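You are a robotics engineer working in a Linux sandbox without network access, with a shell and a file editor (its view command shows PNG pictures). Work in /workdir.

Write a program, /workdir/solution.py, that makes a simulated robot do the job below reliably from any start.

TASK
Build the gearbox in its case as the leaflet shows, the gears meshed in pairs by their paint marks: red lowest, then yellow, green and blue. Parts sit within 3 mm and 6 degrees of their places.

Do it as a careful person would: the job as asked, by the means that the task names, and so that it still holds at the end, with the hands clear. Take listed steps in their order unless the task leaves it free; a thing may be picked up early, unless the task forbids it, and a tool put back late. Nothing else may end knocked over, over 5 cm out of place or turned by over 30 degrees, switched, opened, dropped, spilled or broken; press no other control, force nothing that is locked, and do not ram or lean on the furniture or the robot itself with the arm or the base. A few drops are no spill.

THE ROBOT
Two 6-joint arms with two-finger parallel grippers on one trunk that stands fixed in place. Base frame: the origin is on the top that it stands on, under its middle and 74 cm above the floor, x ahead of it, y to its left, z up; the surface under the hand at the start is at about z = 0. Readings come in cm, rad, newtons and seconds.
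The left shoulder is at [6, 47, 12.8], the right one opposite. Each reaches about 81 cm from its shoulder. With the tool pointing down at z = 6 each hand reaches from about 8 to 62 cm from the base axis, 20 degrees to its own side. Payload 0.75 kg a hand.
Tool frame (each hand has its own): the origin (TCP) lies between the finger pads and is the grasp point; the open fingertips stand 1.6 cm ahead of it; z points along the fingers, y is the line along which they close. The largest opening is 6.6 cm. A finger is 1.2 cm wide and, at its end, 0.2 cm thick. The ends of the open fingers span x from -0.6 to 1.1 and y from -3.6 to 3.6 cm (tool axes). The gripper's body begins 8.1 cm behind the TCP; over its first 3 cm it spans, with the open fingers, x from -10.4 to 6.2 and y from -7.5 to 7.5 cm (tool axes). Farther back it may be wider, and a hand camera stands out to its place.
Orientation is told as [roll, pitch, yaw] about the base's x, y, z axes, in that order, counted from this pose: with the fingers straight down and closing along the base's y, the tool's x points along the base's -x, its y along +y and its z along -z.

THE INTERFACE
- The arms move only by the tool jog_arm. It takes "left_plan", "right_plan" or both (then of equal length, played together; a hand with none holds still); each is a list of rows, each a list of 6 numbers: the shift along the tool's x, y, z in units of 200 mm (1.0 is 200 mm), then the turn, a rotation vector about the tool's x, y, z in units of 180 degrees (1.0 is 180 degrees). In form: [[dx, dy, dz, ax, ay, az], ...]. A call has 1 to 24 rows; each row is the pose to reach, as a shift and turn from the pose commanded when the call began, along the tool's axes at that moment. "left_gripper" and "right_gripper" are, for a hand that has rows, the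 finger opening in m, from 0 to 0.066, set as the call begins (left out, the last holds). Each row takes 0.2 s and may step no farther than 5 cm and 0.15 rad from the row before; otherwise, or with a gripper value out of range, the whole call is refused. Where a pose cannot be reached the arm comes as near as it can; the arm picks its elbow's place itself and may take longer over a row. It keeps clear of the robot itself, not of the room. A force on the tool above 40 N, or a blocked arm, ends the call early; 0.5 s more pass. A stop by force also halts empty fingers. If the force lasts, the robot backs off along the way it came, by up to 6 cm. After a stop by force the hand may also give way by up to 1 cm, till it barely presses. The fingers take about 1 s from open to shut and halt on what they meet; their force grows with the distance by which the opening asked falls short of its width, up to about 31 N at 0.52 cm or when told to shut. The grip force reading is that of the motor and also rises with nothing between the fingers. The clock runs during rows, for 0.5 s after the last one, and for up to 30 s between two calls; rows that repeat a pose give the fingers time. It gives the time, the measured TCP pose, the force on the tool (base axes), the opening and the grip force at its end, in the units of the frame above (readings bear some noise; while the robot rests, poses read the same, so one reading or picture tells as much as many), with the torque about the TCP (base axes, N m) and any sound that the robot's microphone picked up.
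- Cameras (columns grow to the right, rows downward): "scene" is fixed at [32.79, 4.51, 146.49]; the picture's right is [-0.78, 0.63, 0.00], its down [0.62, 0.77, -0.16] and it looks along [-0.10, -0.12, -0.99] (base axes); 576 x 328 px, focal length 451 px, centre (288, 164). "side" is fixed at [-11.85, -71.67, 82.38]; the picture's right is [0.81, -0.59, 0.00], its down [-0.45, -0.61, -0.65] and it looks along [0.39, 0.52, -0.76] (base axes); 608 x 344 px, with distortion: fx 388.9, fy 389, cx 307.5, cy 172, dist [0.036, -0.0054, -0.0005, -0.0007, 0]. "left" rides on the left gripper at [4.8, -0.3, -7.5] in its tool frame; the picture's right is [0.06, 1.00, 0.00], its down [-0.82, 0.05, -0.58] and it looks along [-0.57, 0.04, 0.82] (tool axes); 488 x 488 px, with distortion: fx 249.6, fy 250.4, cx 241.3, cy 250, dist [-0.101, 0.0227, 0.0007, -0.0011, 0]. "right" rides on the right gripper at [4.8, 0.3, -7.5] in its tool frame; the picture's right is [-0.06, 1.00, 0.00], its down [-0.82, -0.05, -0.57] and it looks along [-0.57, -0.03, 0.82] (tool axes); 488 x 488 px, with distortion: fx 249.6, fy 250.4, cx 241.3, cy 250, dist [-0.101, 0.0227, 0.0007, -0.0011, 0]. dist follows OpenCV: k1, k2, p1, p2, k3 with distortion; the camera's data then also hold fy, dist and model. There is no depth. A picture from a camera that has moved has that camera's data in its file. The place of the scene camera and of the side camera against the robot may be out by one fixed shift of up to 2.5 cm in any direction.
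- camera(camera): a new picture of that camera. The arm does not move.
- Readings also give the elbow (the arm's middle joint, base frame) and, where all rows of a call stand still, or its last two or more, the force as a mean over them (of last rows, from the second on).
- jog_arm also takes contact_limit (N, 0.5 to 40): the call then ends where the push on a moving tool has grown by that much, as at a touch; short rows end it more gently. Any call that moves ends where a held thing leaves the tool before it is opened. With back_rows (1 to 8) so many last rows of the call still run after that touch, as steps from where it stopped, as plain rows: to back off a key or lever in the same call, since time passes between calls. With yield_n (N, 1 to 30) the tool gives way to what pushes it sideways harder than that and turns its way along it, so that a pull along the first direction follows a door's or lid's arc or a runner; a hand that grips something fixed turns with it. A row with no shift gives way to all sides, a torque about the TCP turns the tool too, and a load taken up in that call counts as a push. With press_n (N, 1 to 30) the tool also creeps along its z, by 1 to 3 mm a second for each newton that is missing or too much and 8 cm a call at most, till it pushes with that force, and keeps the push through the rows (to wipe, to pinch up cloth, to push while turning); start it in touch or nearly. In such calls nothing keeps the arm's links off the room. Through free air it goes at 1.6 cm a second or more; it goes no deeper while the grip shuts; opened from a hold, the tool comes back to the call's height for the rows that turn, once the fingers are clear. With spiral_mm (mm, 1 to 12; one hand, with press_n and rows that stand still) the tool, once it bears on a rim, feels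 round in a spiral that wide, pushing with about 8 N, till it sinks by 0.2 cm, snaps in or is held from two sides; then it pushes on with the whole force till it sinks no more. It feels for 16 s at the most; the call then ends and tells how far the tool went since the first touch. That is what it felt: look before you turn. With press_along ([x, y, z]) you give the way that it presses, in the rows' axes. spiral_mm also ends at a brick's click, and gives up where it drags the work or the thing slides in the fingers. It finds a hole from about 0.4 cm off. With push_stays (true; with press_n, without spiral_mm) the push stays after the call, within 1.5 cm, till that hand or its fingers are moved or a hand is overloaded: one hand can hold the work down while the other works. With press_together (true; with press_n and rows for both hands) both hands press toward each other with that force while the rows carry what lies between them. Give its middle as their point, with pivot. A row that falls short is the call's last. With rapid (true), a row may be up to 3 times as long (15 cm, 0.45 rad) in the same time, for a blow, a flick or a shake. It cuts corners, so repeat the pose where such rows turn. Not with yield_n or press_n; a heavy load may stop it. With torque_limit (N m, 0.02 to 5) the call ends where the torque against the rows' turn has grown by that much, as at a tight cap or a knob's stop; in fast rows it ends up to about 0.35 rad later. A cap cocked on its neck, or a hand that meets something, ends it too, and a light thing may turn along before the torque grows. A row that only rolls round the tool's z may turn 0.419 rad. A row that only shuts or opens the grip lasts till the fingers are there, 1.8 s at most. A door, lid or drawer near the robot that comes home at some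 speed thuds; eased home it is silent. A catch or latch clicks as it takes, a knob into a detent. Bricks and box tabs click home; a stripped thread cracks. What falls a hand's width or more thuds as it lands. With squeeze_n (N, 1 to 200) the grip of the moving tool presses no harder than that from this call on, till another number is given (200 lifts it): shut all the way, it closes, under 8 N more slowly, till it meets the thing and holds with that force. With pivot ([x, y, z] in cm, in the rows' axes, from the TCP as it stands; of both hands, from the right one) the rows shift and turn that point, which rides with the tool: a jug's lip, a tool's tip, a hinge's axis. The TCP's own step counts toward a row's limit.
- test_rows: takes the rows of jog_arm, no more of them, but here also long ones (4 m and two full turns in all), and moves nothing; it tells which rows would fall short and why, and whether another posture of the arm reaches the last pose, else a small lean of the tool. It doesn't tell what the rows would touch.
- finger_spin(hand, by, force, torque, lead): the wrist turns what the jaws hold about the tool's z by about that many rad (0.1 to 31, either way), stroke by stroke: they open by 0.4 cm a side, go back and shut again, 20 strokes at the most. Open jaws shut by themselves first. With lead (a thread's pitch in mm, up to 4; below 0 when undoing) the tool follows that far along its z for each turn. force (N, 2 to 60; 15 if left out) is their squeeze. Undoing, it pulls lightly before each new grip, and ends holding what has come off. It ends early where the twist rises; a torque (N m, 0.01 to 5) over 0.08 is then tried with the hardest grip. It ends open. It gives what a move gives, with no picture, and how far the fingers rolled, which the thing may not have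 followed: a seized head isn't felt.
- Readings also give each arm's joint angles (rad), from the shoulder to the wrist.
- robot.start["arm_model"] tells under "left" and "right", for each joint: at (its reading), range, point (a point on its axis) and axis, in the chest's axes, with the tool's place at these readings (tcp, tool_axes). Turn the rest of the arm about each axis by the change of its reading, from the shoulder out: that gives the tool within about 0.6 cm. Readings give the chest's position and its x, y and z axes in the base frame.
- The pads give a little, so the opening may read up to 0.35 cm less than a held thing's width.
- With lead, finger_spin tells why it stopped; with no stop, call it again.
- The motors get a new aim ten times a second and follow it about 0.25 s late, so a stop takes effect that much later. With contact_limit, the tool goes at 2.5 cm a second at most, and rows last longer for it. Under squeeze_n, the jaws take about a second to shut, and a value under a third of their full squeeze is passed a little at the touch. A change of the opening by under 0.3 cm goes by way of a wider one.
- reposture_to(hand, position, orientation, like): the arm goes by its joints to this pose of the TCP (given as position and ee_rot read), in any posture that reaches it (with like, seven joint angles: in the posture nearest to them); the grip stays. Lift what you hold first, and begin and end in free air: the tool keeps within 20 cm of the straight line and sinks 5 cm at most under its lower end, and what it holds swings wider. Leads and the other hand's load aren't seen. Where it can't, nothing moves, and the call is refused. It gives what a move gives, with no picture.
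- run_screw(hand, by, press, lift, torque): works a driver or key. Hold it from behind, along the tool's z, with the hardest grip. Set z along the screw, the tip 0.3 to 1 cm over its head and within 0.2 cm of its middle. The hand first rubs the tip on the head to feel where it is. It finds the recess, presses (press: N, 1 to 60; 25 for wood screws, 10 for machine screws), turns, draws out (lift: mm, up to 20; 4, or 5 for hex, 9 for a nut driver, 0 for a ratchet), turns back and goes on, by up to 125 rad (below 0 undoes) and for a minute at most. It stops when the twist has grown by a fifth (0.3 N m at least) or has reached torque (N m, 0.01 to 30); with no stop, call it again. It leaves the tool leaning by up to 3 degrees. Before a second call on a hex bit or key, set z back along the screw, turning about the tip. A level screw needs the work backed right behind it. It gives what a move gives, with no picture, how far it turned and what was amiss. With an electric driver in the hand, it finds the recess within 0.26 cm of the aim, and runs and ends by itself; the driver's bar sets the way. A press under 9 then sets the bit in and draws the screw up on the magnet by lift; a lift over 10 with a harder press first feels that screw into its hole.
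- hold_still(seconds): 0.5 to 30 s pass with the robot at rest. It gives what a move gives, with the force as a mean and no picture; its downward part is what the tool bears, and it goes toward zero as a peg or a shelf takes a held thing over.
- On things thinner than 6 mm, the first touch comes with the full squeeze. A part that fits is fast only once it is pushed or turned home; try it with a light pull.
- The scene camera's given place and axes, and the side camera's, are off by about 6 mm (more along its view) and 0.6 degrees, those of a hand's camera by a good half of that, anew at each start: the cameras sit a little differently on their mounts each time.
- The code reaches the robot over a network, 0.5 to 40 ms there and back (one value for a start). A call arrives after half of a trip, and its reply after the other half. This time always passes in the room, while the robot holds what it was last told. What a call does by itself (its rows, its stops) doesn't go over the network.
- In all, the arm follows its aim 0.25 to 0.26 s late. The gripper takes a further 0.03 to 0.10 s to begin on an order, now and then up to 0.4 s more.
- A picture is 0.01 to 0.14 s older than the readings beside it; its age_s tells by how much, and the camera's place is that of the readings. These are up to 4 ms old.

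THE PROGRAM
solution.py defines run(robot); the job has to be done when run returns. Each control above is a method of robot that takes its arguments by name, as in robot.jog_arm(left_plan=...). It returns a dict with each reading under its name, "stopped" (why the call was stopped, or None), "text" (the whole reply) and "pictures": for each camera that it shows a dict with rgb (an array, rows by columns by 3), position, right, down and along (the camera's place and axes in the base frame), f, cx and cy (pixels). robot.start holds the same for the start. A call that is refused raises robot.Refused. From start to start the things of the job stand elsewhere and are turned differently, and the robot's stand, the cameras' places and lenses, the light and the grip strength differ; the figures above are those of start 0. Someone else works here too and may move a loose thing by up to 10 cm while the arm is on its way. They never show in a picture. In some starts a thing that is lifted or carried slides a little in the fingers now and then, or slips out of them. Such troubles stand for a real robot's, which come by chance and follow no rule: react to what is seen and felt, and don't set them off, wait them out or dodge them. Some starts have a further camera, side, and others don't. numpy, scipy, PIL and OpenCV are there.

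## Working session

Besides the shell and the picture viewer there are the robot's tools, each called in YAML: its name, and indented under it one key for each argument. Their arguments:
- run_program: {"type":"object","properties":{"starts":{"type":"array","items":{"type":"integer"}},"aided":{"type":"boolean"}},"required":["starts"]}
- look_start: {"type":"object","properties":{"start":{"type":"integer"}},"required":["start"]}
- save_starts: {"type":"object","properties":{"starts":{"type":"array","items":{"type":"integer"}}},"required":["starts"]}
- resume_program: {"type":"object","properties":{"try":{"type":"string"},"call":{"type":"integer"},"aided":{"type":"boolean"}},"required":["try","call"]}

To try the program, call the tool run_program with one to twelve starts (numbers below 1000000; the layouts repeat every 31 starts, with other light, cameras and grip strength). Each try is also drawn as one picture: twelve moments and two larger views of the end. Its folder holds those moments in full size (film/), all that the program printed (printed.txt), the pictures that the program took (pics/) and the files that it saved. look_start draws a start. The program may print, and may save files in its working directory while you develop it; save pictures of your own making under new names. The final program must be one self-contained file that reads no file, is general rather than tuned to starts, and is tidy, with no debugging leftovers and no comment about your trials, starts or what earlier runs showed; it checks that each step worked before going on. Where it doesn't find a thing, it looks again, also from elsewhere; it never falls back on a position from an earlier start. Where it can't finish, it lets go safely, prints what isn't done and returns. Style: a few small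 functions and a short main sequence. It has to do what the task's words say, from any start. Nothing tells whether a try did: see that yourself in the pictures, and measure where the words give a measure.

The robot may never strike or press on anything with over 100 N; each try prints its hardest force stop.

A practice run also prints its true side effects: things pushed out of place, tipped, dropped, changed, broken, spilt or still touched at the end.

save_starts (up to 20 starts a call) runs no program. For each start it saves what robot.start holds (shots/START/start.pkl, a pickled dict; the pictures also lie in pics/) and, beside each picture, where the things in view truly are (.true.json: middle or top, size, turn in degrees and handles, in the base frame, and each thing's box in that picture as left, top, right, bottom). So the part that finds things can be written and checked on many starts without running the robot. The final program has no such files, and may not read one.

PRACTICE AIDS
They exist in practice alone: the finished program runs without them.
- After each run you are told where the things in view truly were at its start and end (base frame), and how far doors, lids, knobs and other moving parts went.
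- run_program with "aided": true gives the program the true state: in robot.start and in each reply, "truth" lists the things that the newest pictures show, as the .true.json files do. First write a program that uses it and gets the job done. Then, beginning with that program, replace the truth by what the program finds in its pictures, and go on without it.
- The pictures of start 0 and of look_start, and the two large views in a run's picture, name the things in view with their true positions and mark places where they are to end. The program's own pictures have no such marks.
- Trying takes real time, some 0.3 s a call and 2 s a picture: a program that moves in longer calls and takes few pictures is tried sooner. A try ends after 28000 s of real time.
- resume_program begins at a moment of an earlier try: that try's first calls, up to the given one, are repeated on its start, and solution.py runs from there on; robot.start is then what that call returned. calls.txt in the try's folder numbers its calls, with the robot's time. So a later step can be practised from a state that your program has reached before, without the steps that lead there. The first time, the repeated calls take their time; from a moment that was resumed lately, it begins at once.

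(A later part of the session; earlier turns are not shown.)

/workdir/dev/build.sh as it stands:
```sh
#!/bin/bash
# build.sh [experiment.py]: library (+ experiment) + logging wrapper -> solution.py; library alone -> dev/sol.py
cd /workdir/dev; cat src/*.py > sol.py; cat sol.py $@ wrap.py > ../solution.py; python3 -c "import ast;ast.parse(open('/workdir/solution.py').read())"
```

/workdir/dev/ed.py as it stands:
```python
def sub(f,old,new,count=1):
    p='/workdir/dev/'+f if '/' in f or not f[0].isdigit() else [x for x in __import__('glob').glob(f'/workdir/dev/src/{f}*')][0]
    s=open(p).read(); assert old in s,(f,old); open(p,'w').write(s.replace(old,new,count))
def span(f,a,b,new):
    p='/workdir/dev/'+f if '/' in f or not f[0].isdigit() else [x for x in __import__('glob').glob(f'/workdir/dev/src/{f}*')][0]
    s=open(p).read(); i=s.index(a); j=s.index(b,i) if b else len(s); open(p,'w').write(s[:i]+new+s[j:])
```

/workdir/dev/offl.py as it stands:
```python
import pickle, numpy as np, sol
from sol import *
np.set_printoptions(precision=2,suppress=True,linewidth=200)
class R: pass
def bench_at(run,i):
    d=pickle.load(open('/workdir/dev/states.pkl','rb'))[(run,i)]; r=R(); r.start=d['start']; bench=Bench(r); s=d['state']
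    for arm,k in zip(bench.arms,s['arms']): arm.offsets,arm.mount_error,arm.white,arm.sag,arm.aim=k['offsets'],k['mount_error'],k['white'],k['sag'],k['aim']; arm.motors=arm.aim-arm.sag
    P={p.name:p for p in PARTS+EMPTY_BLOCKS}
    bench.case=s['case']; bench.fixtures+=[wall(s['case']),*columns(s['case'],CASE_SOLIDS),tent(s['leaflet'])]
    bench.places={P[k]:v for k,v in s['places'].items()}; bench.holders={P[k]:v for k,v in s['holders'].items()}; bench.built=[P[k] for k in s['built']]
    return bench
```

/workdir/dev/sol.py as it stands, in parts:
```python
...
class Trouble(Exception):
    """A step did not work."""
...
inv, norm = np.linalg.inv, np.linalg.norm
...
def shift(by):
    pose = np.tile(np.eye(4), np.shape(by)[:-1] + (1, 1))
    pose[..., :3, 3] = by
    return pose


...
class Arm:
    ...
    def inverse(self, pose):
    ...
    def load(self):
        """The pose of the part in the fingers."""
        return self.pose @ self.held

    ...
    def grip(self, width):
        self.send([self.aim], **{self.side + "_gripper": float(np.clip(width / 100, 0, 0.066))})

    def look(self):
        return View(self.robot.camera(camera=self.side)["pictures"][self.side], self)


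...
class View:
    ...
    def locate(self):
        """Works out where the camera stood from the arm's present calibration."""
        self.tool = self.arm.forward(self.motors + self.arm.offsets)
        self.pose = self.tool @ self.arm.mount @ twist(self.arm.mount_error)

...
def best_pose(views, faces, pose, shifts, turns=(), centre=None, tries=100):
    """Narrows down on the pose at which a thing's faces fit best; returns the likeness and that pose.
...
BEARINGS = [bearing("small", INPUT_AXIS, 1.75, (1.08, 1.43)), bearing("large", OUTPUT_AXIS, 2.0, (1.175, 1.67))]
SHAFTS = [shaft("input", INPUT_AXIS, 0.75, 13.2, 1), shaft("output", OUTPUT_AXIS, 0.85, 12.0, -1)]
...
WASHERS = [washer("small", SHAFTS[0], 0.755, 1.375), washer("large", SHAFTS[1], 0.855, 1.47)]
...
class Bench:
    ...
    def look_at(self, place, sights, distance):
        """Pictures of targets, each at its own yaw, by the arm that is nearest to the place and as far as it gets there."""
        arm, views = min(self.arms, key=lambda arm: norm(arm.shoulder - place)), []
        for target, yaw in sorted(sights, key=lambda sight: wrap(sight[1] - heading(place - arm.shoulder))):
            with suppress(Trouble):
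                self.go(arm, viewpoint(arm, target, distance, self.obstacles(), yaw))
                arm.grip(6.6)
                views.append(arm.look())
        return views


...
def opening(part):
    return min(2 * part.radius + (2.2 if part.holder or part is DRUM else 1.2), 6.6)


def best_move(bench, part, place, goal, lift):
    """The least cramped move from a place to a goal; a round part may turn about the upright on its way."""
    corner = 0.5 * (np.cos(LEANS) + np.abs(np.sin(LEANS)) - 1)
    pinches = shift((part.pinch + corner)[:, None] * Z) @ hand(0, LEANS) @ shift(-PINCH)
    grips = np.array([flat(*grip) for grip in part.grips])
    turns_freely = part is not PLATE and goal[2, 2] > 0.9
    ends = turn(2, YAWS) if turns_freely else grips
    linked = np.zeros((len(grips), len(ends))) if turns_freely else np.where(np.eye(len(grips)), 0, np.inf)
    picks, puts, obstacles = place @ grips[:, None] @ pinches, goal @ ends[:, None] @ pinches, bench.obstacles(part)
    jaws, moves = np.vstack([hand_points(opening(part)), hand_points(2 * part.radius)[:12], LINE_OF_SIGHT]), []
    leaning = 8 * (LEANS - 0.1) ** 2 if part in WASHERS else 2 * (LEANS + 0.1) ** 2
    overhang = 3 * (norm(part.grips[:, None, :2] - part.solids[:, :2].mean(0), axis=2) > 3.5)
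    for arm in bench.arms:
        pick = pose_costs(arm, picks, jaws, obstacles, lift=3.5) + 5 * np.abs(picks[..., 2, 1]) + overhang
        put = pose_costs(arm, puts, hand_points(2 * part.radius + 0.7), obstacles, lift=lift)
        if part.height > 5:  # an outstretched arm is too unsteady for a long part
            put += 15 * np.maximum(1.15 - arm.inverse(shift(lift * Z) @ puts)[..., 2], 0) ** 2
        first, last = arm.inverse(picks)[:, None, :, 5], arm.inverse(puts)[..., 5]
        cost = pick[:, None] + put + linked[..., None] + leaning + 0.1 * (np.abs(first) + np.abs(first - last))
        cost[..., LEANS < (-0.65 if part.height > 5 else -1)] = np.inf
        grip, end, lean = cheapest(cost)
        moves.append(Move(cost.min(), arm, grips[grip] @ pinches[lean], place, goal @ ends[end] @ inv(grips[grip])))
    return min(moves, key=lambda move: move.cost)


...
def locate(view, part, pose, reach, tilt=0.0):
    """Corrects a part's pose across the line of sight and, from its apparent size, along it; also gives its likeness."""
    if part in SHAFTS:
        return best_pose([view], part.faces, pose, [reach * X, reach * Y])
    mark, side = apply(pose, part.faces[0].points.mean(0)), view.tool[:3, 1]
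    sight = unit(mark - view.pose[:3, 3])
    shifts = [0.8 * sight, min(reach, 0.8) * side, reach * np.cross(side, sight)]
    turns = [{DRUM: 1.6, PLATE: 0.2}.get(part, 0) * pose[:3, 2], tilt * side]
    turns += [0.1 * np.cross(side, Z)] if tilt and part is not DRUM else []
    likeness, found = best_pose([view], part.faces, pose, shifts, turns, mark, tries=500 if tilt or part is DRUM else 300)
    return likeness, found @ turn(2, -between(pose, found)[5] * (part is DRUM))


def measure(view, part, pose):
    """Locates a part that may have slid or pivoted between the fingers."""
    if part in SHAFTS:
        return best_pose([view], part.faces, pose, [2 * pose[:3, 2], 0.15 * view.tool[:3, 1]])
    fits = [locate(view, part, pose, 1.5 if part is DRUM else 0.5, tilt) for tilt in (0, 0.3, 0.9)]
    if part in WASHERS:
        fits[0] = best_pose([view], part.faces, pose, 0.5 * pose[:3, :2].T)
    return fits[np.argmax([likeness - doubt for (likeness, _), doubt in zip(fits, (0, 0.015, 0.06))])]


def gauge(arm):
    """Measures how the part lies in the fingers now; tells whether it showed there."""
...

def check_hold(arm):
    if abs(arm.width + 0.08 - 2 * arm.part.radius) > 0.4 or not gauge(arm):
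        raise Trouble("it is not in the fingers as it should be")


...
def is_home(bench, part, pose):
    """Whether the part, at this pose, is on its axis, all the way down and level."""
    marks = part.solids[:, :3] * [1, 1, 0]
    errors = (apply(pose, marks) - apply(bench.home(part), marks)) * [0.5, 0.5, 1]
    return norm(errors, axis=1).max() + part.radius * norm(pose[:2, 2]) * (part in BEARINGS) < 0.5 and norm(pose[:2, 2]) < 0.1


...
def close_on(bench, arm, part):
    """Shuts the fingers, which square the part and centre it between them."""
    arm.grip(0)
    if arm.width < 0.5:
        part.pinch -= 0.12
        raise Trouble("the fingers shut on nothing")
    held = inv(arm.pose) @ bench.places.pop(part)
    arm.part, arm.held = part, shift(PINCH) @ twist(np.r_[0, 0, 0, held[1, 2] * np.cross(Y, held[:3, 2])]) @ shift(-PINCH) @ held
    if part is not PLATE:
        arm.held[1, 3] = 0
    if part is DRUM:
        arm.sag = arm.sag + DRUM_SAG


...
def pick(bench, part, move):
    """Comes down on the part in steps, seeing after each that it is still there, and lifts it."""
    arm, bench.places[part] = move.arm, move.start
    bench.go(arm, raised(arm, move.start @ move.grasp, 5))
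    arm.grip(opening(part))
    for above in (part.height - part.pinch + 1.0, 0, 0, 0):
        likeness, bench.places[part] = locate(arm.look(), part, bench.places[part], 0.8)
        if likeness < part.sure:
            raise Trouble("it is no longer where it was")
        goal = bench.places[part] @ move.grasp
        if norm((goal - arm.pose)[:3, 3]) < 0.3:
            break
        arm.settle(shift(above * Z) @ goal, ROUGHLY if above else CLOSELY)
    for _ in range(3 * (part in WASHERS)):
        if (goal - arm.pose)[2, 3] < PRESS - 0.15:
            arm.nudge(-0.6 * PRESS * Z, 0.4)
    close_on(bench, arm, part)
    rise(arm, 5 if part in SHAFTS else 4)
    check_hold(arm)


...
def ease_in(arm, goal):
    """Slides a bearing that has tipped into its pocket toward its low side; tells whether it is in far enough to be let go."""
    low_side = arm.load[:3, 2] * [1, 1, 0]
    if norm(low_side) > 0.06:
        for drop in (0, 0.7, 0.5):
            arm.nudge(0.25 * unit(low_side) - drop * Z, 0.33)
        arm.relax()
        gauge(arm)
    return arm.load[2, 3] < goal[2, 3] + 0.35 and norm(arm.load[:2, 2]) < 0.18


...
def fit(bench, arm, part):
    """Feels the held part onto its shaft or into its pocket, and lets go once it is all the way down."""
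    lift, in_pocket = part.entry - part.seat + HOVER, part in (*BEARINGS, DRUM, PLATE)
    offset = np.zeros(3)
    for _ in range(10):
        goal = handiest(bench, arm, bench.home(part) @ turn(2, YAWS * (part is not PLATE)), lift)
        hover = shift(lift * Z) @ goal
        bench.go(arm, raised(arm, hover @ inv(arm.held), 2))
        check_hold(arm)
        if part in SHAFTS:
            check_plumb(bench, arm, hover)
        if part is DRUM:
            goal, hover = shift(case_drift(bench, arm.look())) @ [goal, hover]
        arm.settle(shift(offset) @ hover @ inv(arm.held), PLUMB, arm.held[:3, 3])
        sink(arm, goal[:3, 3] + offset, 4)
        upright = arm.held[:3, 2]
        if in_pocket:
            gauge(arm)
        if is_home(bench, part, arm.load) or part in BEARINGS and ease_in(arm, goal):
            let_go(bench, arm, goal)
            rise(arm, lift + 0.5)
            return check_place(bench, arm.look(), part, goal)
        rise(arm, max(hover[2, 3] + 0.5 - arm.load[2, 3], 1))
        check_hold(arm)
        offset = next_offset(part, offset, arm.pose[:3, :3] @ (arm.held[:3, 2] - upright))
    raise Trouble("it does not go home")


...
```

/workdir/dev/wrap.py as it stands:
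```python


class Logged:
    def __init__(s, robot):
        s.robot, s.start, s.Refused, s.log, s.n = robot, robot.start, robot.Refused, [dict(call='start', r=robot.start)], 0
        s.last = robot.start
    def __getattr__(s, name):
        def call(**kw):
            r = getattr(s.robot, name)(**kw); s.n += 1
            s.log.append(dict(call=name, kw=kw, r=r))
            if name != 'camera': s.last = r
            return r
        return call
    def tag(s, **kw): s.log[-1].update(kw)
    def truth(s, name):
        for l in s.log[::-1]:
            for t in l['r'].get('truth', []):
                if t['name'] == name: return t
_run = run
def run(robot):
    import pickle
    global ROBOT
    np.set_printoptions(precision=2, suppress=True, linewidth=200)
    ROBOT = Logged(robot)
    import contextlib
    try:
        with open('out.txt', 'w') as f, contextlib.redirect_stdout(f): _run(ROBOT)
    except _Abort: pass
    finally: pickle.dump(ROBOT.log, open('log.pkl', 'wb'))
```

```bash
cd /workdir/dev; cat > /tmp/e1.py <<'E'
from ed import *
sub('80','''    if part in SHAFTS:
        return best_pose([view], part.faces, pose, [reach * X, reach * Y])
    mark, side''','''    mark, side''')
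sub('80','''def measure(view, part, pose):''','''def track(views, part, pose):
    """Locates a part in the newest of these views; the height of a shaft's small top takes them all."""
    if part not in SHAFTS:
        return locate(views[-1], part, pose, 0.8)
    _, pose = best_pose(views, part.faces, pose, [0.8 * X, 0.8 * Y, 0.3 * Z * (len(views) > 1)])
    return best_pose(views[-1:], part.faces, pose, [0.1 * X, 0.1 * Y])


def measure(view, part, pose):''')
sub('80','''    if part in WASHERS:
        fits[0] = best_pose([view], part.faces, pose, 0.5 * pose[:3, :2].T)
    return fits[np.argmax([likeness - doubt for (likeness, _), doubt in zip(fits, (0, 0.015, 0.06))])]
''','''    doubts = [0, 0.005 if part in BEARINGS else 0.015, 0.2 if part in WASHERS else 0.06]
    if part in WASHERS:
        fits[0] = best_pose([view], part.faces, pose, 0.5 * pose[:3, :2].T)
    return fits[np.argmax([likeness - doubt for (likeness, _), doubt in zip(fits, doubts)])]
''')
sub('80','''    if abs(arm.width + 0.08 - 2 * arm.part.radius) > 0.4 or not gauge(arm):''','''    if not (spans(arm, arm.part) and gauge(arm)):''')
sub('80','''def check_hold(arm):''','''def spans(arm, part):
    """Whether the fingers are as far apart as the part is wide."""
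    return abs(arm.width + 0.08 - 2 * part.radius) < min(0.4, 0.25 * part.radius)


def check_hold(arm):''')
sub('80','''* [0.5, 0.5, 1]
''','''* [0.5, 0.5, 0.5 if part in WASHERS else 1]
''')
sub('80','''    if arm.width < 0.5:
        part.pinch -= 0.12
        raise Trouble("the fingers shut on nothing")
''','''    if not spans(arm, part):
        part.pinch -= 0.12 * (arm.width < 0.5)
        arm.grip(opening(part))
        raise Trouble("the fingers did not close on its middle")
''')
sub('80','''    arm, bench.places[part] = move.arm, move.start
''','''    arm, bench.places[part], views = move.arm, move.start, []
''')
sub('80','''        likeness, bench.places[part] = locate(arm.look(), part, bench.places[part], 0.8)
''','''        views.append(arm.look())
        likeness, bench.places[part] = track(views, part, bench.places[part])
''')
sub('80','''goal[2, 3] + 0.35 and norm(arm.load[:2, 2]) < 0.18''','''goal[2, 3] + 0.42 and norm(arm.load[:2, 2]) < 0.2''')
sub('80','''    for _ in range(10):
        goal = handiest''','''    for _ in range(10 if part.height > 5 else 5):
        goal = handiest''')
sub('70','''        if part.height > 5:  # an outstretched arm is too unsteady for a long part
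            put += 15 * np.maximum(1.15 - arm.inverse(shift(lift * Z) @ puts)[..., 2], 0) ** 2
''','''        outstretched = np.maximum(1.15 - arm.inverse(shift(lift * Z) @ puts)[..., 2], 0)
        put += (15 if part.height > 5 else 4) * outstretched ** 2
''')
E
PYTHONPATH=$PYTHONPATH:. python3 /tmp/e1.py && ./build.sh spy.py; cat x30.py; cat dry.py | head -80
```

```text
from offl import *
import offl, sys
D=pickle.load(open('states.pkl','rb')); seen={}
offl.pickle=type('P',(),{'load':staticmethod(lambda f:D)})
P={p.name:p for p in PARTS}
for (run,i),d in sorted(D.items(),reverse=True):
    lay=int(run.split('start')[1])%31; p=P[d['part']]
    if p.height<5 or p.name in seen.setdefault(lay,{}): continue
    b=bench_at(run,i); lift=p.entry-p.seat+HOVER+0.2
    if p not in b.places: continue
    m=best_move(b,p,b.places[p],b.home(p),lift)
    seen[lay][p.name]='%s %4.1f %s %4.1f e%.2f/%.2f'%(p.name[0],m.cost,m.arm.side[0],np.arcsin(m.grasp[2,0]),m.arm.inverse(m.start@m.grasp)[2],m.arm.inverse(shift(lift*Z)@m.goal@m.grasp)[2])
for lay in sorted(seen): print(lay,*sorted(seen[lay].values()),sep=' | ')
"""Dry run of the handling with ideal arms and perfect sight."""
import sys; sys.path.insert(0,'/workdir')
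import fake, pickle, numpy as np, solution as S
for r in sys.argv[1:]:
    n=int(r.split('start')[1]); P,lf=pickle.load(open(f'/tmp/w/found_{r}.pkl','rb')); _,case=pickle.load(open(f'/tmp/w/cal_{r}.pkl','rb'))
    def calibrate(b): S._S['bench']=b; b.case=case; b.fixtures+=[S.wall(case)]
    S.calibrate=calibrate; S.find_leaflet=lambda *a:lf; S.find_parts=lambda v,parts,*a:{p:P[p.name] for p in parts if p.name in P}
    S.best_pose=lambda views,faces,pose,*a,**k:(0.9,pose)
    if not hasattr(S,'sink0'): S.sink0=S.sink
    S.sink=lambda arm,goal,p:(S.sink0(arm,goal,p),arm.line(S.shift(goal-arm.load[:3,3])@arm.pose))
    class F(fake.Fake):
        def jog_arm(s,**kw):
            for k in ('left_gripper','right_gripper'):
                if kw.get(k)==0: kw[k]=S._S['part'].radius/50
            return dict(super().jog_arm(**kw),stopped=None,text='')
    f=F(n); S.run(f); print(r,round(f.t),S.ROBOT.n,*[l for l in open('out.txt') if l[0] not in '[ ' or 'RELAY' in l][-4:],end='')
```

```bash
cd /workdir/dev; cat > /tmp/e2.py <<'E'
from ed import *
span('80','def spans(arm, part):','def check_hold(arm):','')
sub('80','''    if not (spans(arm, arm.part) and gauge(arm)):''','''    if abs(arm.width + 0.08 - 2 * arm.part.radius) > 0.4 or not gauge(arm):''')
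sub('80','''    if not spans(arm, part):
''','''    if arm.width < (2 * part.radius - 0.25 if part.height > 5 else 0.5):
''')
E
PYTHONPATH=$PYTHONPATH:. python3 /tmp/e2.py && ./build.sh spy.py; cd /tmp/w; time PYTHONPATH=$PYTHONPATH:/workdir/dev python3 /workdir/dev/dry.py 013_start8 013_start29; cat out.txt | grep plan
```

```text
013_start8 884 608 The gearbox is built.
013_start29 879 609 The gearbox is built.
[60 57s] plan left lean -0.4 roll -0.0 cost 0.6 home
[96 110s] plan right lean -0.1 roll -0.8 cost 0.2 home
[131 162s] plan right lean -0.1 roll -0.0 cost 0.0 home
[163 206s] plan left lean -0.6 roll -0.0 cost 0.8 home
[196 252s] plan left lean -0.6 roll 0.6 cost 2.1 home
[232 308s] plan right lean -0.2 roll -0.9 cost 0.6 home
[270 369s] plan right lean -0.1 roll -0.8 cost 0.8 home
[305 422s] plan right lean -0.1 roll -0.7 cost 1.4 home
[339 474s] plan right lean -0.3 roll -0.8 cost 1.1 home
[372 521s] plan right lean -0.1 roll -0.8 cost 0.9 home
[403 565s] plan right lean -0.1 roll 2.4 cost 1.4 home
[433 608s] plan right lean -0.2 roll -0.8 cost 0.9 home
[466 660s] plan left lean 0.5 roll -2.7 cost 3.9 home
[503 717s] plan right lean 0.1 roll -0.7 cost 1.9 home
[540 775s] plan right lean 0.8 roll 1.3 cost 3.5 home
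[575 828s] plan right lean -0.3 roll -0.4 cost 2.3 home
real	0m7.741s
user	0m7.394s
sys	0m0.392s
```

run_program:
  starts: [125,126,130,131,133,134,136,143,154,151,149,127]
  aided: true

```text
start 125: the program ran to its end; ended at 1098 s after 654 calls; force stops 0; side effects: none; picture: runs/034_start125/film.png
truly, at the start (base frame, cm): small ball bearing middle [30.7, 28.2, 0.6], turned -133.0 degrees; input shaft middle [46.7, 26.8, 7.0], turned -99.0 degrees; red marked input gear middle [21.8, 10.3, 0.9], turned -119.0 degrees; yellow marked input gear middle [12.5, 27.6, 0.9], turned -95.0 degrees; green marked input gear middle [38.9, 34.0, 0.9], turned -79.0 degrees; blue marked input gear middle [28.0, 35.3, 0.9], turned 171.0 degrees; small shaft washer middle [28.0, 46.3, 1.5], turned -97.0 degrees; large ball bearing middle [54.3, -35.3, 0.6], turned -167.0 degrees; output shaft middle [49.1, -18.9, 6.4], turned -88.0 degrees; red marked output gear middle [27.0, -28.1, 0.9], turned -165.0 degrees; yellow marked output gear middle [39.7, -26.2, 0.9], turned 67.0 degrees; green marked output gear middle [20.7, -4.2, 0.9], turned 16.0 degrees; blue marked output gear middle [43.1, -10.6, 0.9], turned -54.0 degrees; large shaft washer middle [28.7, -36.8, 1.5], turned -60.0 degrees; selector drum middle [21.4, 3.5, 5.1], turned 124.0 degrees; bearing plate middle [46.5, -46.6, 0.5], turned 1.0 degrees
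truly, at the end (base frame, cm): small ball bearing middle [37.0, 7.2, 4.7], turned -152.0 degrees; input shaft middle [37.0, 7.2, 8.4], turned -127.0 degrees; red marked input gear middle [37.0, 7.2, 6.1], turned -102.0 degrees; yellow marked input gear middle [37.0, 7.2, 7.8], turned -85.0 degrees; green marked input gear middle [37.0, 7.2, 9.5], turned -167.0 degrees; blue marked input gear middle [37.0, 7.2, 11.2], turned 143.0 degrees; small shaft washer middle [37.0, 7.2, 12.1], turned -180.0 degrees; large ball bearing middle [37.0, 2.8, 4.7], turned -118.0 degrees; output shaft middle [37.0, 2.8, 7.8], turned -75.0 degrees; red marked output gear middle [37.0, 2.8, 6.1], turned -166.0 degrees; yellow marked output gear middle [37.0, 2.8, 7.8], turned 95.0 degrees; green marked output gear middle [37.0, 2.8, 9.5], turned 13.0 degrees; blue marked output gear middle [37.0, 2.8, 11.2], turned -93.0 degrees; large shaft washer middle [37.0, 2.8, 12.1], turned 177.0 degrees; selector drum middle [42.6, 5.8, 8.2], turned 159.0 degrees; bearing plate middle [39.7, 5.0, 12.6], turned -90.0 degrees

start 126: the program ran to its end; ended at 1133 s after 678 calls; force stops 0; side effects: none; picture: runs/034_start126/film.png
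truly, at the start (base frame, cm): small ball bearing middle [29.1, 54.8, 0.6], turned 49.0 degrees; input shaft middle [41.9, 18.8, 7.0], turned -98.0 degrees; red marked input gear middle [23.3, 16.5, 0.9], turned 27.0 degrees; yellow marked input gear middle [20.2, 25.4, 0.9], turned 103.0 degrees; green marked input gear middle [32.7, 27.2, 0.9], turned -70.0 degrees; blue marked input gear middle [14.0, 33.2, 0.9], turned -53.0 degrees; small shaft washer middle [28.3, 41.9, 1.5], turned -102.0 degrees; large ball bearing middle [34.3, -42.9, 0.6], turned -152.0 degrees; output shaft middle [45.9, -8.9, 6.4], turned -90.0 degrees; red marked output gear middle [10.4, -6.4, 0.9], turned -5.0 degrees; yellow marked output gear middle [26.5, -22.1, 0.9], turned -79.0 degrees; green marked output gear middle [21.2, -13.4, 0.9], turned 112.0 degrees; blue marked output gear middle [33.0, -9.6, 0.9], turned -26.0 degrees; large shaft washer middle [34.0, -31.3, 1.5], turned -61.0 degrees; selector drum middle [27.7, 34.6, 5.1], turned 125.0 degrees; bearing plate middle [15.4, -30.0, 0.5], turned -165.0 degrees
truly, at the end (base frame, cm): small ball bearing middle [32.0, 7.2, 4.7], turned -34.0 degrees; input shaft middle [32.0, 7.2, 8.4], turned -134.0 degrees; red marked input gear middle [32.0, 7.2, 6.1], turned -22.0 degrees; yellow marked input gear middle [32.0, 7.2, 7.8], turned 95.0 degrees; green marked input gear middle [32.0, 7.2, 9.5], turned -137.0 degrees; blue marked input gear middle [32.0, 7.2, 11.2], turned 93.0 degrees; small shaft washer middle [32.0, 7.2, 12.1], turned 180.0 degrees; large ball bearing middle [32.0, 2.8, 4.7], turned -89.0 degrees; output shaft middle [32.0, 2.8, 7.8], turned -73.0 degrees; red marked output gear middle [32.0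, 2.8, 6.1], turned -70.0 degrees; yellow marked output gear middle [32.0, 2.8, 7.8], turned -58.0 degrees; green marked output gear middle [32.0, 2.8, 9.5], turned 114.0 degrees; blue marked output gear middle [32.0, 2.8, 11.2], turned -26.0 degrees; large shaft washer middle [32.0, 2.9, 12.1], turned -171.0 degrees; selector drum middle [37.6, 5.8, 8.2], turned 112.0 degrees; bearing plate middle [34.7, 5.0, 12.6], turned -90.0 degrees

start 130: the program ran to its end; ended at 1169 s after 699 calls; force stops 0; side effects: none; picture: runs/034_start130/film.png
truly, at the start (base frame, cm): small ball bearing middle [25.1, 17.8, 0.6], turned 142.0 degrees; input shaft middle [47.9, 23.8, 7.0], turned -106.0 degrees; red marked input gear middle [36.9, 19.7, 0.9], turned -99.0 degrees; yellow marked input gear middle [29.5, 24.8, 0.9], turned -61.0 degrees; green marked input gear middle [34.3, 36.9, 0.9], turned 150.0 degrees; blue marked input gear middle [12.5, 32.8, 0.9], turned 91.0 degrees; small shaft washer middle [26.7, 32.2, 1.5], turned -103.0 degrees; large ball bearing middle [45.3, -28.3, 0.6], turned -145.0 degrees; output shaft middle [44.2, -16.3, 6.4], turned -102.0 degrees; red marked output gear middle [13.7, -16.2, 0.9], turned 112.0 degrees; yellow marked output gear middle [35.3, -23.4, 0.9], turned -126.0 degrees; green marked output gear middle [26.8, -0.8, 0.9], turned 157.0 degrees; blue marked output gear middle [32.4, -9.8, 0.9], turned 79.0 degrees; large shaft washer middle [36.9, -35.8, 1.5], turned -87.0 degrees; selector drum middle [60.9, 32.7, 5.1], turned 111.0 degrees; bearing plate middle [11.8, -31.6, 0.5], turned 18.0 degrees
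truly, at the end (base frame, cm): small ball bearing middle [37.0, 7.2, 4.7], turned 112.0 degrees; input shaft middle [37.0, 7.2, 8.4], turned -151.0 degrees; red marked input gear middle [37.0, 7.2, 6.1], turned -97.0 degrees; yellow marked input gear middle [37.0, 7.2, 7.8], turned -75.0 degrees; green marked input gear middle [37.0, 7.2, 9.5], turned 120.0 degrees; blue marked input gear middle [37.0, 7.2, 11.2], turned -116.0 degrees; small shaft washer middle [37.0, 7.3, 12.1], turned -9.0 degrees; large ball bearing middle [37.0, 2.8, 4.7], turned -105.0 degrees; output shaft middle [37.0, 2.8, 7.8], turned -72.0 degrees; red marked output gear middle [37.0, 2.8, 6.1], turned 74.0 degrees; yellow marked output gear middle [37.0, 2.8, 7.8], turned -115.0 degrees; green marked output gear middle [37.0, 2.8, 9.5], turned -127.0 degrees; blue marked output gear middle [37.0, 2.9, 11.2], turned 78.0 degrees; large shaft washer middle [37.0, 2.9, 12.1], turned 180.0 degrees; selector drum middle [42.6, 5.8, 8.2], turned 122.0 degrees; bearing plate middle [39.7, 5.0, 12.6], turned -90.0 degrees

start 131: the program ran to its end; ended at 1398 s after 838 calls; force stops 0; side effects: none; picture: runs/034_start131/film.png
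truly, at the start (base frame, cm): small ball bearing middle [17.6, 11.6, 0.6], turned -25.0 degrees; input shaft middle [45.9, 17.6, 7.0], turned -81.0 degrees; red marked input gear middle [24.5, 10.7, 0.9], turned -50.0 degrees; yellow marked input gear middle [32.1, 27.7, 0.9], turned -69.0 degrees; green marked input gear middle [43.1, 28.7, 0.9], turned -2.0 degrees; blue marked input gear middle [22.2, 35.6, 0.9], turned -171.0 degrees; small shaft washer middle [32.3, 41.0, 1.5], turned -71.0 degrees; large ball bearing middle [56.3, -28.3, 0.6], turned 170.0 degrees; output shaft middle [51.0, -18.2, 6.4], turned -87.0 degrees; red marked output gear middle [17.0, -14.8, 0.9], turned 132.0 degrees; yellow marked output gear middle [25.5, -26.6, 0.9], turned 138.0 degrees; green marked output gear middle [25.3, -2.8, 0.9], turned 128.0 degrees; blue marked output gear middle [40.1, -17.3, 0.9], turned 132.0 degrees; large shaft washer middle [33.3, -30.2, 1.5], turned -88.0 degrees; selector drum middle [11.2, 34.7, 5.1], turned -155.0 degrees; bearing plate middle [35.2, -47.2, 0.5], turned 87.0 degrees
truly, at the end (base frame, cm): small ball bearing middle [37.0, 7.2, 4.7], turned 83.0 degrees; input shaft middle [37.0, 7.2, 8.4], turned -112.0 degrees; red marked input gear middle [37.0, 7.2, 6.1], turned -131.0 degrees; yellow marked input gear middle [37.0, 7.2, 7.8], turned -94.0 degrees; green marked input gear middle [37.0, 7.3, 9.5], turned 24.0 degrees; blue marked input gear middle [37.0, 7.3, 11.2], turned 134.0 degrees; small shaft washer middle [37.0, 7.3, 12.1], turned 179.0 degrees; large ball bearing middle [37.0, 2.8, 4.7], turned -148.0 degrees; output shaft middle [37.0, 2.8, 7.8], turned -65.0 degrees; red marked output gear middle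 [37.0, 2.8, 6.1], turned 95.0 degrees; yellow marked output gear middle [37.0, 2.8, 7.8], turned -129.0 degrees; green marked output gear middle [37.0, 2.9, 9.5], turned -178.0 degrees; blue marked output gear middle [37.0, 2.9, 11.2], turned 166.0 degrees; large shaft washer middle [37.0, 2.9, 12.1], turned 178.0 degrees; selector drum middle [42.6, 5.8, 8.2], turned -42.0 degrees; bearing plate middle [39.7, 5.0, 12.6], turned -90.0 degrees

start 133: the program ran to its end; ended at 1193 s after 708 calls; force stops 0; side effects: none; picture: runs/034_start133/film.png
truly, at the start (base frame, cm): small ball bearing middle [36.4, 43.1, 0.6], turned 69.0 degrees; input shaft middle [41.0, 16.3, 7.0], turned -90.0 degrees; red marked input gear middle [24.0, 8.9, 0.9], turned -130.0 degrees; yellow marked input gear middle [18.0, -1.5, 0.9], turned 100.0 degrees; green marked input gear middle [26.9, 26.0, 0.9], turned -108.0 degrees; blue marked input gear middle [10.6, 22.2, 0.9], turned 136.0 degrees; small shaft washer middle [30.2, 35.0, 1.5], turned -66.0 degrees; large ball bearing middle [19.0, -46.1, 0.6], turned 84.0 degrees; output shaft middle [39.6, -25.4, 6.4], turned -100.0 degrees; red marked output gear middle [4.1, -28.9, 0.9], turned 44.0 degrees; yellow marked output gear middle [30.4, -34.4, 0.9], turned 93.0 degrees; green marked output gear middle [14.3, -16.2, 0.9], turned 133.0 degrees; blue marked output gear middle [17.6, -25.8, 0.9], turned 34.0 degrees; large shaft washer middle [35.0, -45.0, 1.5], turned -104.0 degrees; selector drum middle [14.4, 34.6, 5.1], turned 46.0 degrees; bearing plate middle [48.1, -43.0, 0.5], turned -94.0 degrees
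truly, at the end (base frame, cm): small ball bearing middle [32.0, -2.8, 4.7], turned 8.0 degrees; input shaft middle [32.0, -2.7, 8.4], turned -124.0 degrees; red marked input gear middle [32.0, -2.7, 6.1], turned 165.0 degrees; yellow marked input gear middle [32.0, -2.7, 7.8], turned 55.0 degrees; green marked input gear middle [32.0, -2.7, 9.5], turned -112.0 degrees; blue marked input gear middle [32.0, -2.7, 11.2], turned 132.0 degrees; small shaft washer middle [32.0, -2.7, 12.1], turned -9.0 degrees; large ball bearing middle [32.0, -7.2, 4.7], turned -8.0 degrees; output shaft middle [32.0, -7.2, 7.8], turned -83.0 degrees; red marked output gear middle [32.0, -7.2, 6.1], turned -100.0 degrees; yellow marked output gear middle [32.1, -7.1, 7.8], turned 132.0 degrees; green marked output gear middle [32.1, -7.1, 9.5], turned -156.0 degrees; blue marked output gear middle [32.1, -7.1, 11.2], turned 37.0 degrees; large shaft washer middle [32.0, -7.2, 12.1], turned 0.0 degrees; selector drum middle [37.6, -4.2, 8.2], turned 151.0 degrees; bearing plate middle [34.7, -5.0, 12.6], turned -90.0 degrees

start 134: the program ran to its end; ended at 1232 s after 736 calls; force stops 0; side effects: none; picture: runs/034_start134/film.png
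truly, at the start (base frame, cm): small ball bearing middle [20.3, 17.5, 0.6], turned -11.0 degrees; input shaft middle [50.9, 18.8, 7.0], turned -88.0 degrees; red marked input gear middle [28.5, 16.9, 0.9], turned -52.0 degrees; yellow marked input gear middle [35.8, 14.6, 0.9], turned -98.0 degrees; green marked input gear middle [29.0, 30.6, 0.9], turned 142.0 degrees; blue marked input gear middle [18.5, 39.8, 0.9], turned 137.0 degrees; small shaft washer middle [26.9, 39.5, 1.5], turned -74.0 degrees; large ball bearing middle [32.5, -45.4, 0.6], turned -167.0 degrees; output shaft middle [49.9, -21.9, 6.4], turned -101.0 degrees; red marked output gear middle [29.6, -30.6, 0.9], turned 9.0 degrees; yellow marked output gear middle [45.9, -32.6, 0.9], turned -77.0 degrees; green marked output gear middle [12.5, -6.6, 0.9], turned -131.0 degrees; blue marked output gear middle [38.4, -19.9, 0.9], turned 160.0 degrees; large shaft washer middle [48.7, -42.3, 1.5], turned -80.0 degrees; selector drum middle [56.7, 30.9, 5.1], turned -72.0 degrees; bearing plate middle [4.2, -24.1, 0.5], turned 37.0 degrees
truly, at the end (base frame, cm): small ball bearing middle [37.0, 2.2, 4.7], turned -12.0 degrees; input shaft middle [37.0, 2.2, 8.4], turned -116.0 degrees; red marked input gear middle [37.0, 2.2, 6.1], turned -46.0 degrees; yellow marked input gear middle [37.0, 2.2, 7.8], turned -96.0 degrees; green marked input gear middle [37.0, 2.2, 9.5], turned 117.0 degrees; blue marked input gear middle [37.0, 2.2, 11.2], turned -112.0 degrees; small shaft washer middle [37.0, 2.2, 12.1], turned -13.0 degrees; large ball bearing middle [37.0, -2.2, 4.7], turned -127.0 degrees; output shaft middle [37.0, -2.2, 7.8], turned -77.0 degrees; red marked output gear middle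 [37.0, -2.2, 6.1], turned 33.0 degrees; yellow marked output gear middle [37.0, -2.2, 7.8], turned -13.0 degrees; green marked output gear middle [37.0, -2.2, 9.5], turned -141.0 degrees; blue marked output gear middle [37.0, -2.2, 11.2], turned -174.0 degrees; large shaft washer middle [37.0, -2.2, 12.1], turned 177.0 degrees; selector drum middle [42.6, 0.8, 8.2], turned -92.0 degrees; bearing plate middle [39.7, 0.0, 12.6], turned -91.0 degrees

start 136: the program ran to its end; ended at 1098 s after 667 calls; force stops 0; side effects: none; picture: runs/034_start136/film.png
truly, at the start (base frame, cm): small ball bearing middle [33.7, 51.0, 0.6], turned 170.0 degrees; input shaft middle [43.9, 21.9, 7.0], turned -110.0 degrees; red marked input gear middle [27.3, 20.7, 0.9], turned -75.0 degrees; yellow marked input gear middle [22.2, 11.5, 0.9], turned 139.0 degrees; green marked input gear middle [32.6, 29.9, 0.9], turned 83.0 degrees; blue marked input gear middle [24.4, 29.6, 0.9], turned -75.0 degrees; small shaft washer middle [46.5, 46.9, 1.5], turned -108.0 degrees; large ball bearing middle [52.0, -33.3, 0.6], turned -153.0 degrees; output shaft middle [45.1, -16.4, 6.4], turned -58.0 degrees; red marked output gear middle [31.9, -22.2, 0.9], turned -90.0 degrees; yellow marked output gear middle [49.6, -25.6, 0.9], turned -171.0 degrees; green marked output gear middle [12.8, -9.7, 0.9], turned -168.0 degrees; blue marked output gear middle [23.1, 0.0, 0.9], turned 129.0 degrees; large shaft washer middle [39.2, -37.3, 1.5], turned -98.0 degrees; selector drum middle [22.5, 43.4, 5.1], turned 82.0 degrees; bearing plate middle [11.4, -21.1, 0.5], turned 52.0 degrees
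truly, at the end (base frame, cm): small ball bearing middle [37.0, 7.2, 4.7], turned 98.0 degrees; input shaft middle [37.0, 7.2, 8.4], turned -132.0 degrees; red marked input gear middle [37.0, 7.2, 6.1], turned -94.0 degrees; yellow marked input gear middle [37.0, 7.2, 7.8], turned 103.0 degrees; green marked input gear middle [37.0, 7.2, 9.5], turned 27.0 degrees; blue marked input gear middle [37.0, 7.2, 11.2], turned -92.0 degrees; small shaft washer middle [37.0, 7.2, 12.1], turned 180.0 degrees; large ball bearing middle [37.0, 2.8, 4.7], turned -102.0 degrees; output shaft middle [37.0, 2.8, 7.8], turned -37.0 degrees; red marked output gear middle [37.0, 2.8, 6.1], turned -93.0 degrees; yellow marked output gear middle [37.0, 2.8, 7.8], turned -163.0 degrees; green marked output gear middle [37.0, 2.8, 9.5], turned 180.0 degrees; blue marked output gear middle [37.0, 2.8, 11.2], turned 47.0 degrees; large shaft washer middle [37.0, 2.8, 12.1], turned 180.0 degrees; selector drum middle [42.6, 5.8, 8.2], turned 126.0 degrees; bearing plate middle [39.7, 5.0, 12.6], turned -90.0 degrees

start 143: the program ran to its end; ended at 1102 s after 661 calls; force stops 0; side effects: none; picture: runs/034_start143/film.png
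truly, at the start (base frame, cm): small ball bearing middle [12.6, 15.7, 0.6], turned 20.0 degrees; input shaft middle [40.0, 21.8, 7.0], turned -127.0 degrees; red marked input gear middle [39.5, 11.7, 0.9], turned -84.0 degrees; yellow marked input gear middle [19.3, 3.4, 0.9], turned 3.0 degrees; green marked input gear middle [23.6, 24.7, 0.9], turned 120.0 degrees; blue marked input gear middle [14.8, 29.3, 0.9], turned 38.0 degrees; small shaft washer middle [31.5, 37.1, 1.5], turned -126.0 degrees; large ball bearing middle [35.7, -29.7, 0.6], turned -176.0 degrees; output shaft middle [39.0, -18.8, 6.4], turned -108.0 degrees; red marked output gear middle [12.0, -28.5, 0.9], turned 150.0 degrees; yellow marked output gear middle [55.1, -31.7, 0.9], turned -105.0 degrees; green marked output gear middle [22.4, -21.7, 0.9], turned -107.0 degrees; blue marked output gear middle [44.5, -30.8, 0.9], turned 114.0 degrees; large shaft washer middle [27.6, -39.9, 1.5], turned -79.0 degrees; selector drum middle [53.5, 31.7, 5.1], turned 66.0 degrees; bearing plate middle [15.5, -9.0, 0.5], turned 18.0 degrees
truly, at the end (base frame, cm): small ball bearing middle [32.0, 2.2, 4.7], turned 30.0 degrees; input shaft middle [32.0, 2.2, 8.4], turned -162.0 degrees; red marked input gear middle [32.0, 2.2, 6.1], turned -35.0 degrees; yellow marked input gear middle [32.0, 2.2, 7.8], turned -73.0 degrees; blue marked input gear middle [32.1, 2.2, 11.2], turned 42.0 degrees; small shaft washer middle [32.1, 2.2, 12.1], turned -9.0 degrees; large ball bearing middle [32.0, -2.2, 4.7], turned -129.0 degrees; output shaft middle [32.0, -2.2, 7.8], turned -91.0 degrees; red marked output gear middle [32.0, -2.2, 6.1], turned 141.0 degrees; yellow marked output gear middle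 [32.0, -2.2, 7.8], turned -46.0 degrees; green marked output gear middle [32.0, -2.2, 9.5], turned -98.0 degrees; blue marked output gear middle [32.0, -2.2, 11.2], turned 151.0 degrees; large shaft washer middle [32.0, -2.2, 12.1], turned -171.0 degrees; selector drum middle [37.6, 0.8, 8.2], turned 50.0 degrees; bearing plate middle [34.7, 0.0, 12.6], turned -90.0 degrees; washer rest middle [27.6, -39.9, 0.7], turned -79.0 degrees

start 154: the program ran to its end; ended at 1235 s after 710 calls; force stops 0; side effects: none; picture: runs/034_start154/film.png
truly, at the start (base frame, cm): small ball bearing middle [19.1, 42.2, 0.6], turned -60.0 degrees; input shaft middle [36.5, 15.4, 7.0], turned -87.0 degrees; red marked input gear middle [18.4, 10.4, 0.9], turned 140.0 degrees; yellow marked input gear middle [15.4, 3.3, 0.9], turned -46.0 degrees; green marked input gear middle [20.3, 22.5, 0.9], turned 111.0 degrees; blue marked input gear middle [11.8, 26.2, 0.9], turned 34.0 degrees; small shaft washer middle [30.4, 43.5, 1.5], turned -114.0 degrees; large ball bearing middle [8.9, -11.6, 0.6], turned 34.0 degrees; output shaft middle [40.3, -18.1, 6.4], turned -99.0 degrees; red marked output gear middle [11.0, -34.4, 0.9], turned 126.0 degrees; yellow marked output gear middle [33.2, -30.4, 0.9], turned 164.0 degrees; green marked output gear middle [0.8, -15.7, 0.9], turned 90.0 degrees; blue marked output gear middle [21.2, -18.7, 0.9], turned 38.0 degrees; large shaft washer middle [32.5, -41.5, 1.5], turned -116.0 degrees; selector drum middle [28.5, 20.7, 5.1], turned -94.0 degrees; bearing plate middle [54.3, -36.5, 0.5], turned -44.0 degrees
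truly, at the end (base frame, cm): small ball bearing middle [27.0, 2.2, 4.7], turned 51.0 degrees; input shaft middle [27.0, 2.3, 8.4], turned -109.0 degrees; red marked input gear middle [27.0, 2.3, 6.1], turned 71.0 degrees; yellow marked input gear middle [27.0, 2.3, 7.8], turned -128.0 degrees; green marked input gear middle [27.0, 2.3, 9.5], turned 69.0 degrees; blue marked input gear middle [27.0, 2.3, 11.2], turned 38.0 degrees; small shaft washer middle [27.0, 2.3, 12.1], turned 179.0 degrees; large ball bearing middle [27.0, -2.2, 4.7], turned 41.0 degrees; output shaft middle [27.0, -2.1, 7.8], turned -71.0 degrees; red marked output gear middle [27.0, -2.2, 6.1], turned -34.0 degrees; yellow marked output gear middle [27.0, -2.1, 7.8], turned -147.0 degrees; green marked output gear middle [27.0, -2.1, 9.5], turned 54.0 degrees; blue marked output gear middle [27.0, -2.1, 11.2], turned 44.0 degrees; large shaft washer middle [27.0, -2.1, 12.1], turned -1.0 degrees; selector drum middle [32.6, 0.8, 8.2], turned -96.0 degrees; bearing plate middle [29.7, 0.0, 12.6], turned -91.0 degrees

start 151: the program ran to its end; ended at 1486 s after 860 calls; force stops 0; side effects: gb input red is still touched; picture: runs/034_start151/film.png
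truly, at the start (base frame, cm): small ball bearing middle [15.5, -4.5, 0.6], turned 97.0 degrees; input shaft middle [41.9, 7.8, 7.0], turned -101.0 degrees; red marked input gear middle [30.5, 0.1, 0.9], turned 19.0 degrees; yellow marked input gear middle [26.2, 7.2, 0.9], turned -64.0 degrees; green marked input gear middle [32.9, 14.8, 0.9], turned -106.0 degrees; blue marked input gear middle [24.1, 16.5, 0.9], turned 121.0 degrees; small shaft washer middle [25.8, 26.5, 1.5], turned -81.0 degrees; large ball bearing middle [25.5, -44.4, 0.6], turned 144.0 degrees; output shaft middle [44.2, -27.5, 6.4], turned -95.0 degrees; red marked output gear middle [10.7, -30.7, 0.9], turned -150.0 degrees; yellow marked output gear middle [34.6, -39.2, 0.9], turned -104.0 degrees; green marked output gear middle [20.6, -19.1, 0.9], turned -145.0 degrees; blue marked output gear middle [46.3, -16.8, 0.9], turned -95.0 degrees; large shaft washer middle [38.3, -56.3, 1.5], turned -75.0 degrees; selector drum middle [39.9, -5.2, 5.1], turned 126.0 degrees; bearing plate middle [57.6, -48.2, 0.5], turned -44.0 degrees
truly, at the end (base frame, cm): small ball bearing middle [32.0, -12.8, 4.7], turned 52.0 degrees; input shaft middle [32.0, -12.8, 8.4], turned 0.0 degrees; red marked input gear middle [32.0, -12.8, 16.7], turned -59.0 degrees; yellow marked input gear middle [26.2, 7.2, 0.9], turned -64.0 degrees; green marked input gear middle [32.9, 14.8, 0.9], turned -106.0 degrees; blue marked input gear middle [24.1, 16.5, 0.9], turned 121.0 degrees; small shaft washer middle [25.8, 26.5, 1.5], turned -81.0 degrees; large ball bearing middle [32.0, -17.2, 4.7], turned -176.0 degrees; output shaft middle [32.0, -17.2, 7.8], turned -71.0 degrees; red marked output gear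 middle [10.7, -30.7, 0.9], turned -150.0 degrees; yellow marked output gear middle [34.6, -39.2, 0.9], turned -104.0 degrees; green marked output gear middle [20.6, -19.1, 0.9], turned -145.0 degrees; blue marked output gear middle [46.3, -16.8, 0.9], turned -95.0 degrees; large shaft washer middle [38.3, -56.3, 1.5], turned -75.0 degrees; selector drum middle [39.9, -5.2, 5.1], turned 126.0 degrees; bearing plate middle [57.6, -48.2, 0.5], turned -44.0 degrees

start 149: the program ran to its end; ended at 1089 s after 659 calls; force stops 0; side effects: none; picture: runs/034_start149/film.png
truly, at the start (base frame, cm): small ball bearing middle [17.1, 4.5, 0.6], turned 126.0 degrees; input shaft middle [54.1, 16.1, 7.0], turned -65.0 degrees; red marked input gear middle [39.9, 16.3, 0.9], turned 117.0 degrees; yellow marked input gear middle [31.8, 9.8, 0.9], turned 178.0 degrees; green marked input gear middle [40.4, 24.3, 0.9], turned -104.0 degrees; blue marked input gear middle [32.8, 26.8, 0.9], turned -174.0 degrees; small shaft washer middle [29.3, 38.8, 1.5], turned -87.0 degrees; large ball bearing middle [51.2, -48.0, 0.6], turned 88.0 degrees; output shaft middle [50.9, -12.8, 6.4], turned -101.0 degrees; red marked output gear middle [40.9, -26.6, 0.9], turned 90.0 degrees; yellow marked output gear middle [52.6, -34.6, 0.9], turned 45.0 degrees; green marked output gear middle [22.9, -3.9, 0.9], turned -127.0 degrees; blue marked output gear middle [40.6, -16.5, 0.9], turned -77.0 degrees; large shaft washer middle [28.9, -27.4, 1.5], turned -52.0 degrees; selector drum middle [40.1, 46.4, 5.1], turned 167.0 degrees; bearing plate middle [15.0, -13.6, 0.5], turned 81.0 degrees
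truly, at the end (base frame, cm): small ball bearing middle [42.0, 2.2, 4.7], turned 135.0 degrees; input shaft middle [42.0, 2.2, 8.4], turned -92.0 degrees; red marked input gear middle [42.0, 2.3, 6.1], turned 127.0 degrees; yellow marked input gear middle [42.0, 2.3, 7.8], turned 110.0 degrees; green marked input gear middle [42.0, 2.3, 9.5], turned -137.0 degrees; blue marked input gear middle [42.0, 2.3, 11.2], turned 179.0 degrees; small shaft washer middle [42.0, 2.3, 12.1], turned 3.0 degrees; large ball bearing middle [42.0, -2.2, 4.7], turned 150.0 degrees; output shaft middle [42.0, -2.2, 7.8], turned -91.0 degrees; red marked output gear middle [42.0, -2.2, 6.1], turned 101.0 degrees; yellow marked output gear middle [42.0, -2.2, 7.8], turned 92.0 degrees; green marked output gear middle [42.0, -2.2, 9.5], turned -133.0 degrees; blue marked output gear middle [42.0, -2.2, 11.2], turned -64.0 degrees; large shaft washer middle [42.0, -2.2, 12.1], turned 180.0 degrees; selector drum middle [47.6, 0.8, 8.2], turned 128.0 degrees; bearing plate middle [44.7, 0.0, 12.6], turned -90.0 degrees

start 127: the program ran to its end; ended at 1365 s after 800 calls; force stops 0; side effects: none; picture: runs/034_start127/film.png
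truly, at the start (base frame, cm): small ball bearing middle [25.3, 11.9, 0.6], turned 147.0 degrees; input shaft middle [52.2, 21.1, 7.0], turned -79.0 degrees; red marked input gear middle [39.6, 27.4, 0.9], turned -135.0 degrees; yellow marked input gear middle [15.9, 14.4, 0.9], turned -110.0 degrees; green marked input gear middle [29.2, 34.6, 0.9], turned 1.0 degrees; blue marked input gear middle [22.0, 36.1, 0.9], turned -75.0 degrees; small shaft washer middle [38.1, 36.4, 1.5], turned -104.0 degrees; large ball bearing middle [45.1, -18.2, 0.6], turned 18.0 degrees; output shaft middle [54.7, -10.1, 6.4], turned -87.0 degrees; red marked output gear middle [17.2, -25.0, 0.9], turned 51.0 degrees; yellow marked output gear middle [33.6, -22.9, 0.9], turned -59.0 degrees; green marked output gear middle [22.5, -2.6, 0.9], turned -140.0 degrees; blue marked output gear middle [37.3, -10.7, 0.9], turned -22.0 degrees; large shaft washer middle [42.1, -25.7, 1.5], turned -90.0 degrees; selector drum middle [65.4, 49.6, 5.1], turned -77.0 degrees; bearing plate middle [68.9, -22.9, 0.5], turned 111.0 degrees
truly, at the end (base frame, cm): small ball bearing middle [42.0, 12.2, 4.7], turned 156.0 degrees; input shaft middle [42.0, 12.2, 8.4], turned -109.0 degrees; red marked input gear middle [42.0, 12.3, 6.1], turned -146.0 degrees; yellow marked input gear middle [42.0, 12.2, 7.8], turned -94.0 degrees; green marked input gear middle [42.0, 12.3, 9.5], turned -31.0 degrees; blue marked input gear middle [42.0, 12.2, 11.2], turned -99.0 degrees; small shaft washer middle [42.0, 12.2, 12.1], turned 166.0 degrees; large ball bearing middle [42.0, 7.8, 4.7], turned 30.0 degrees; output shaft middle [42.0, 7.8, 7.8], turned -53.0 degrees; red marked output gear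 middle [42.0, 7.8, 6.1], turned 0.0 degrees; yellow marked output gear middle [42.0, 7.8, 7.8], turned 28.0 degrees; green marked output gear middle [42.0, 7.8, 9.5], turned -157.0 degrees; blue marked output gear middle [42.0, 7.8, 11.2], turned -38.0 degrees; large shaft washer middle [42.0, 7.8, 12.1], turned 179.0 degrees; selector drum middle [47.6, 10.8, 8.2], turned -63.0 degrees; bearing plate middle [44.7, 10.0, 12.6], turned -90.0 degrees
```

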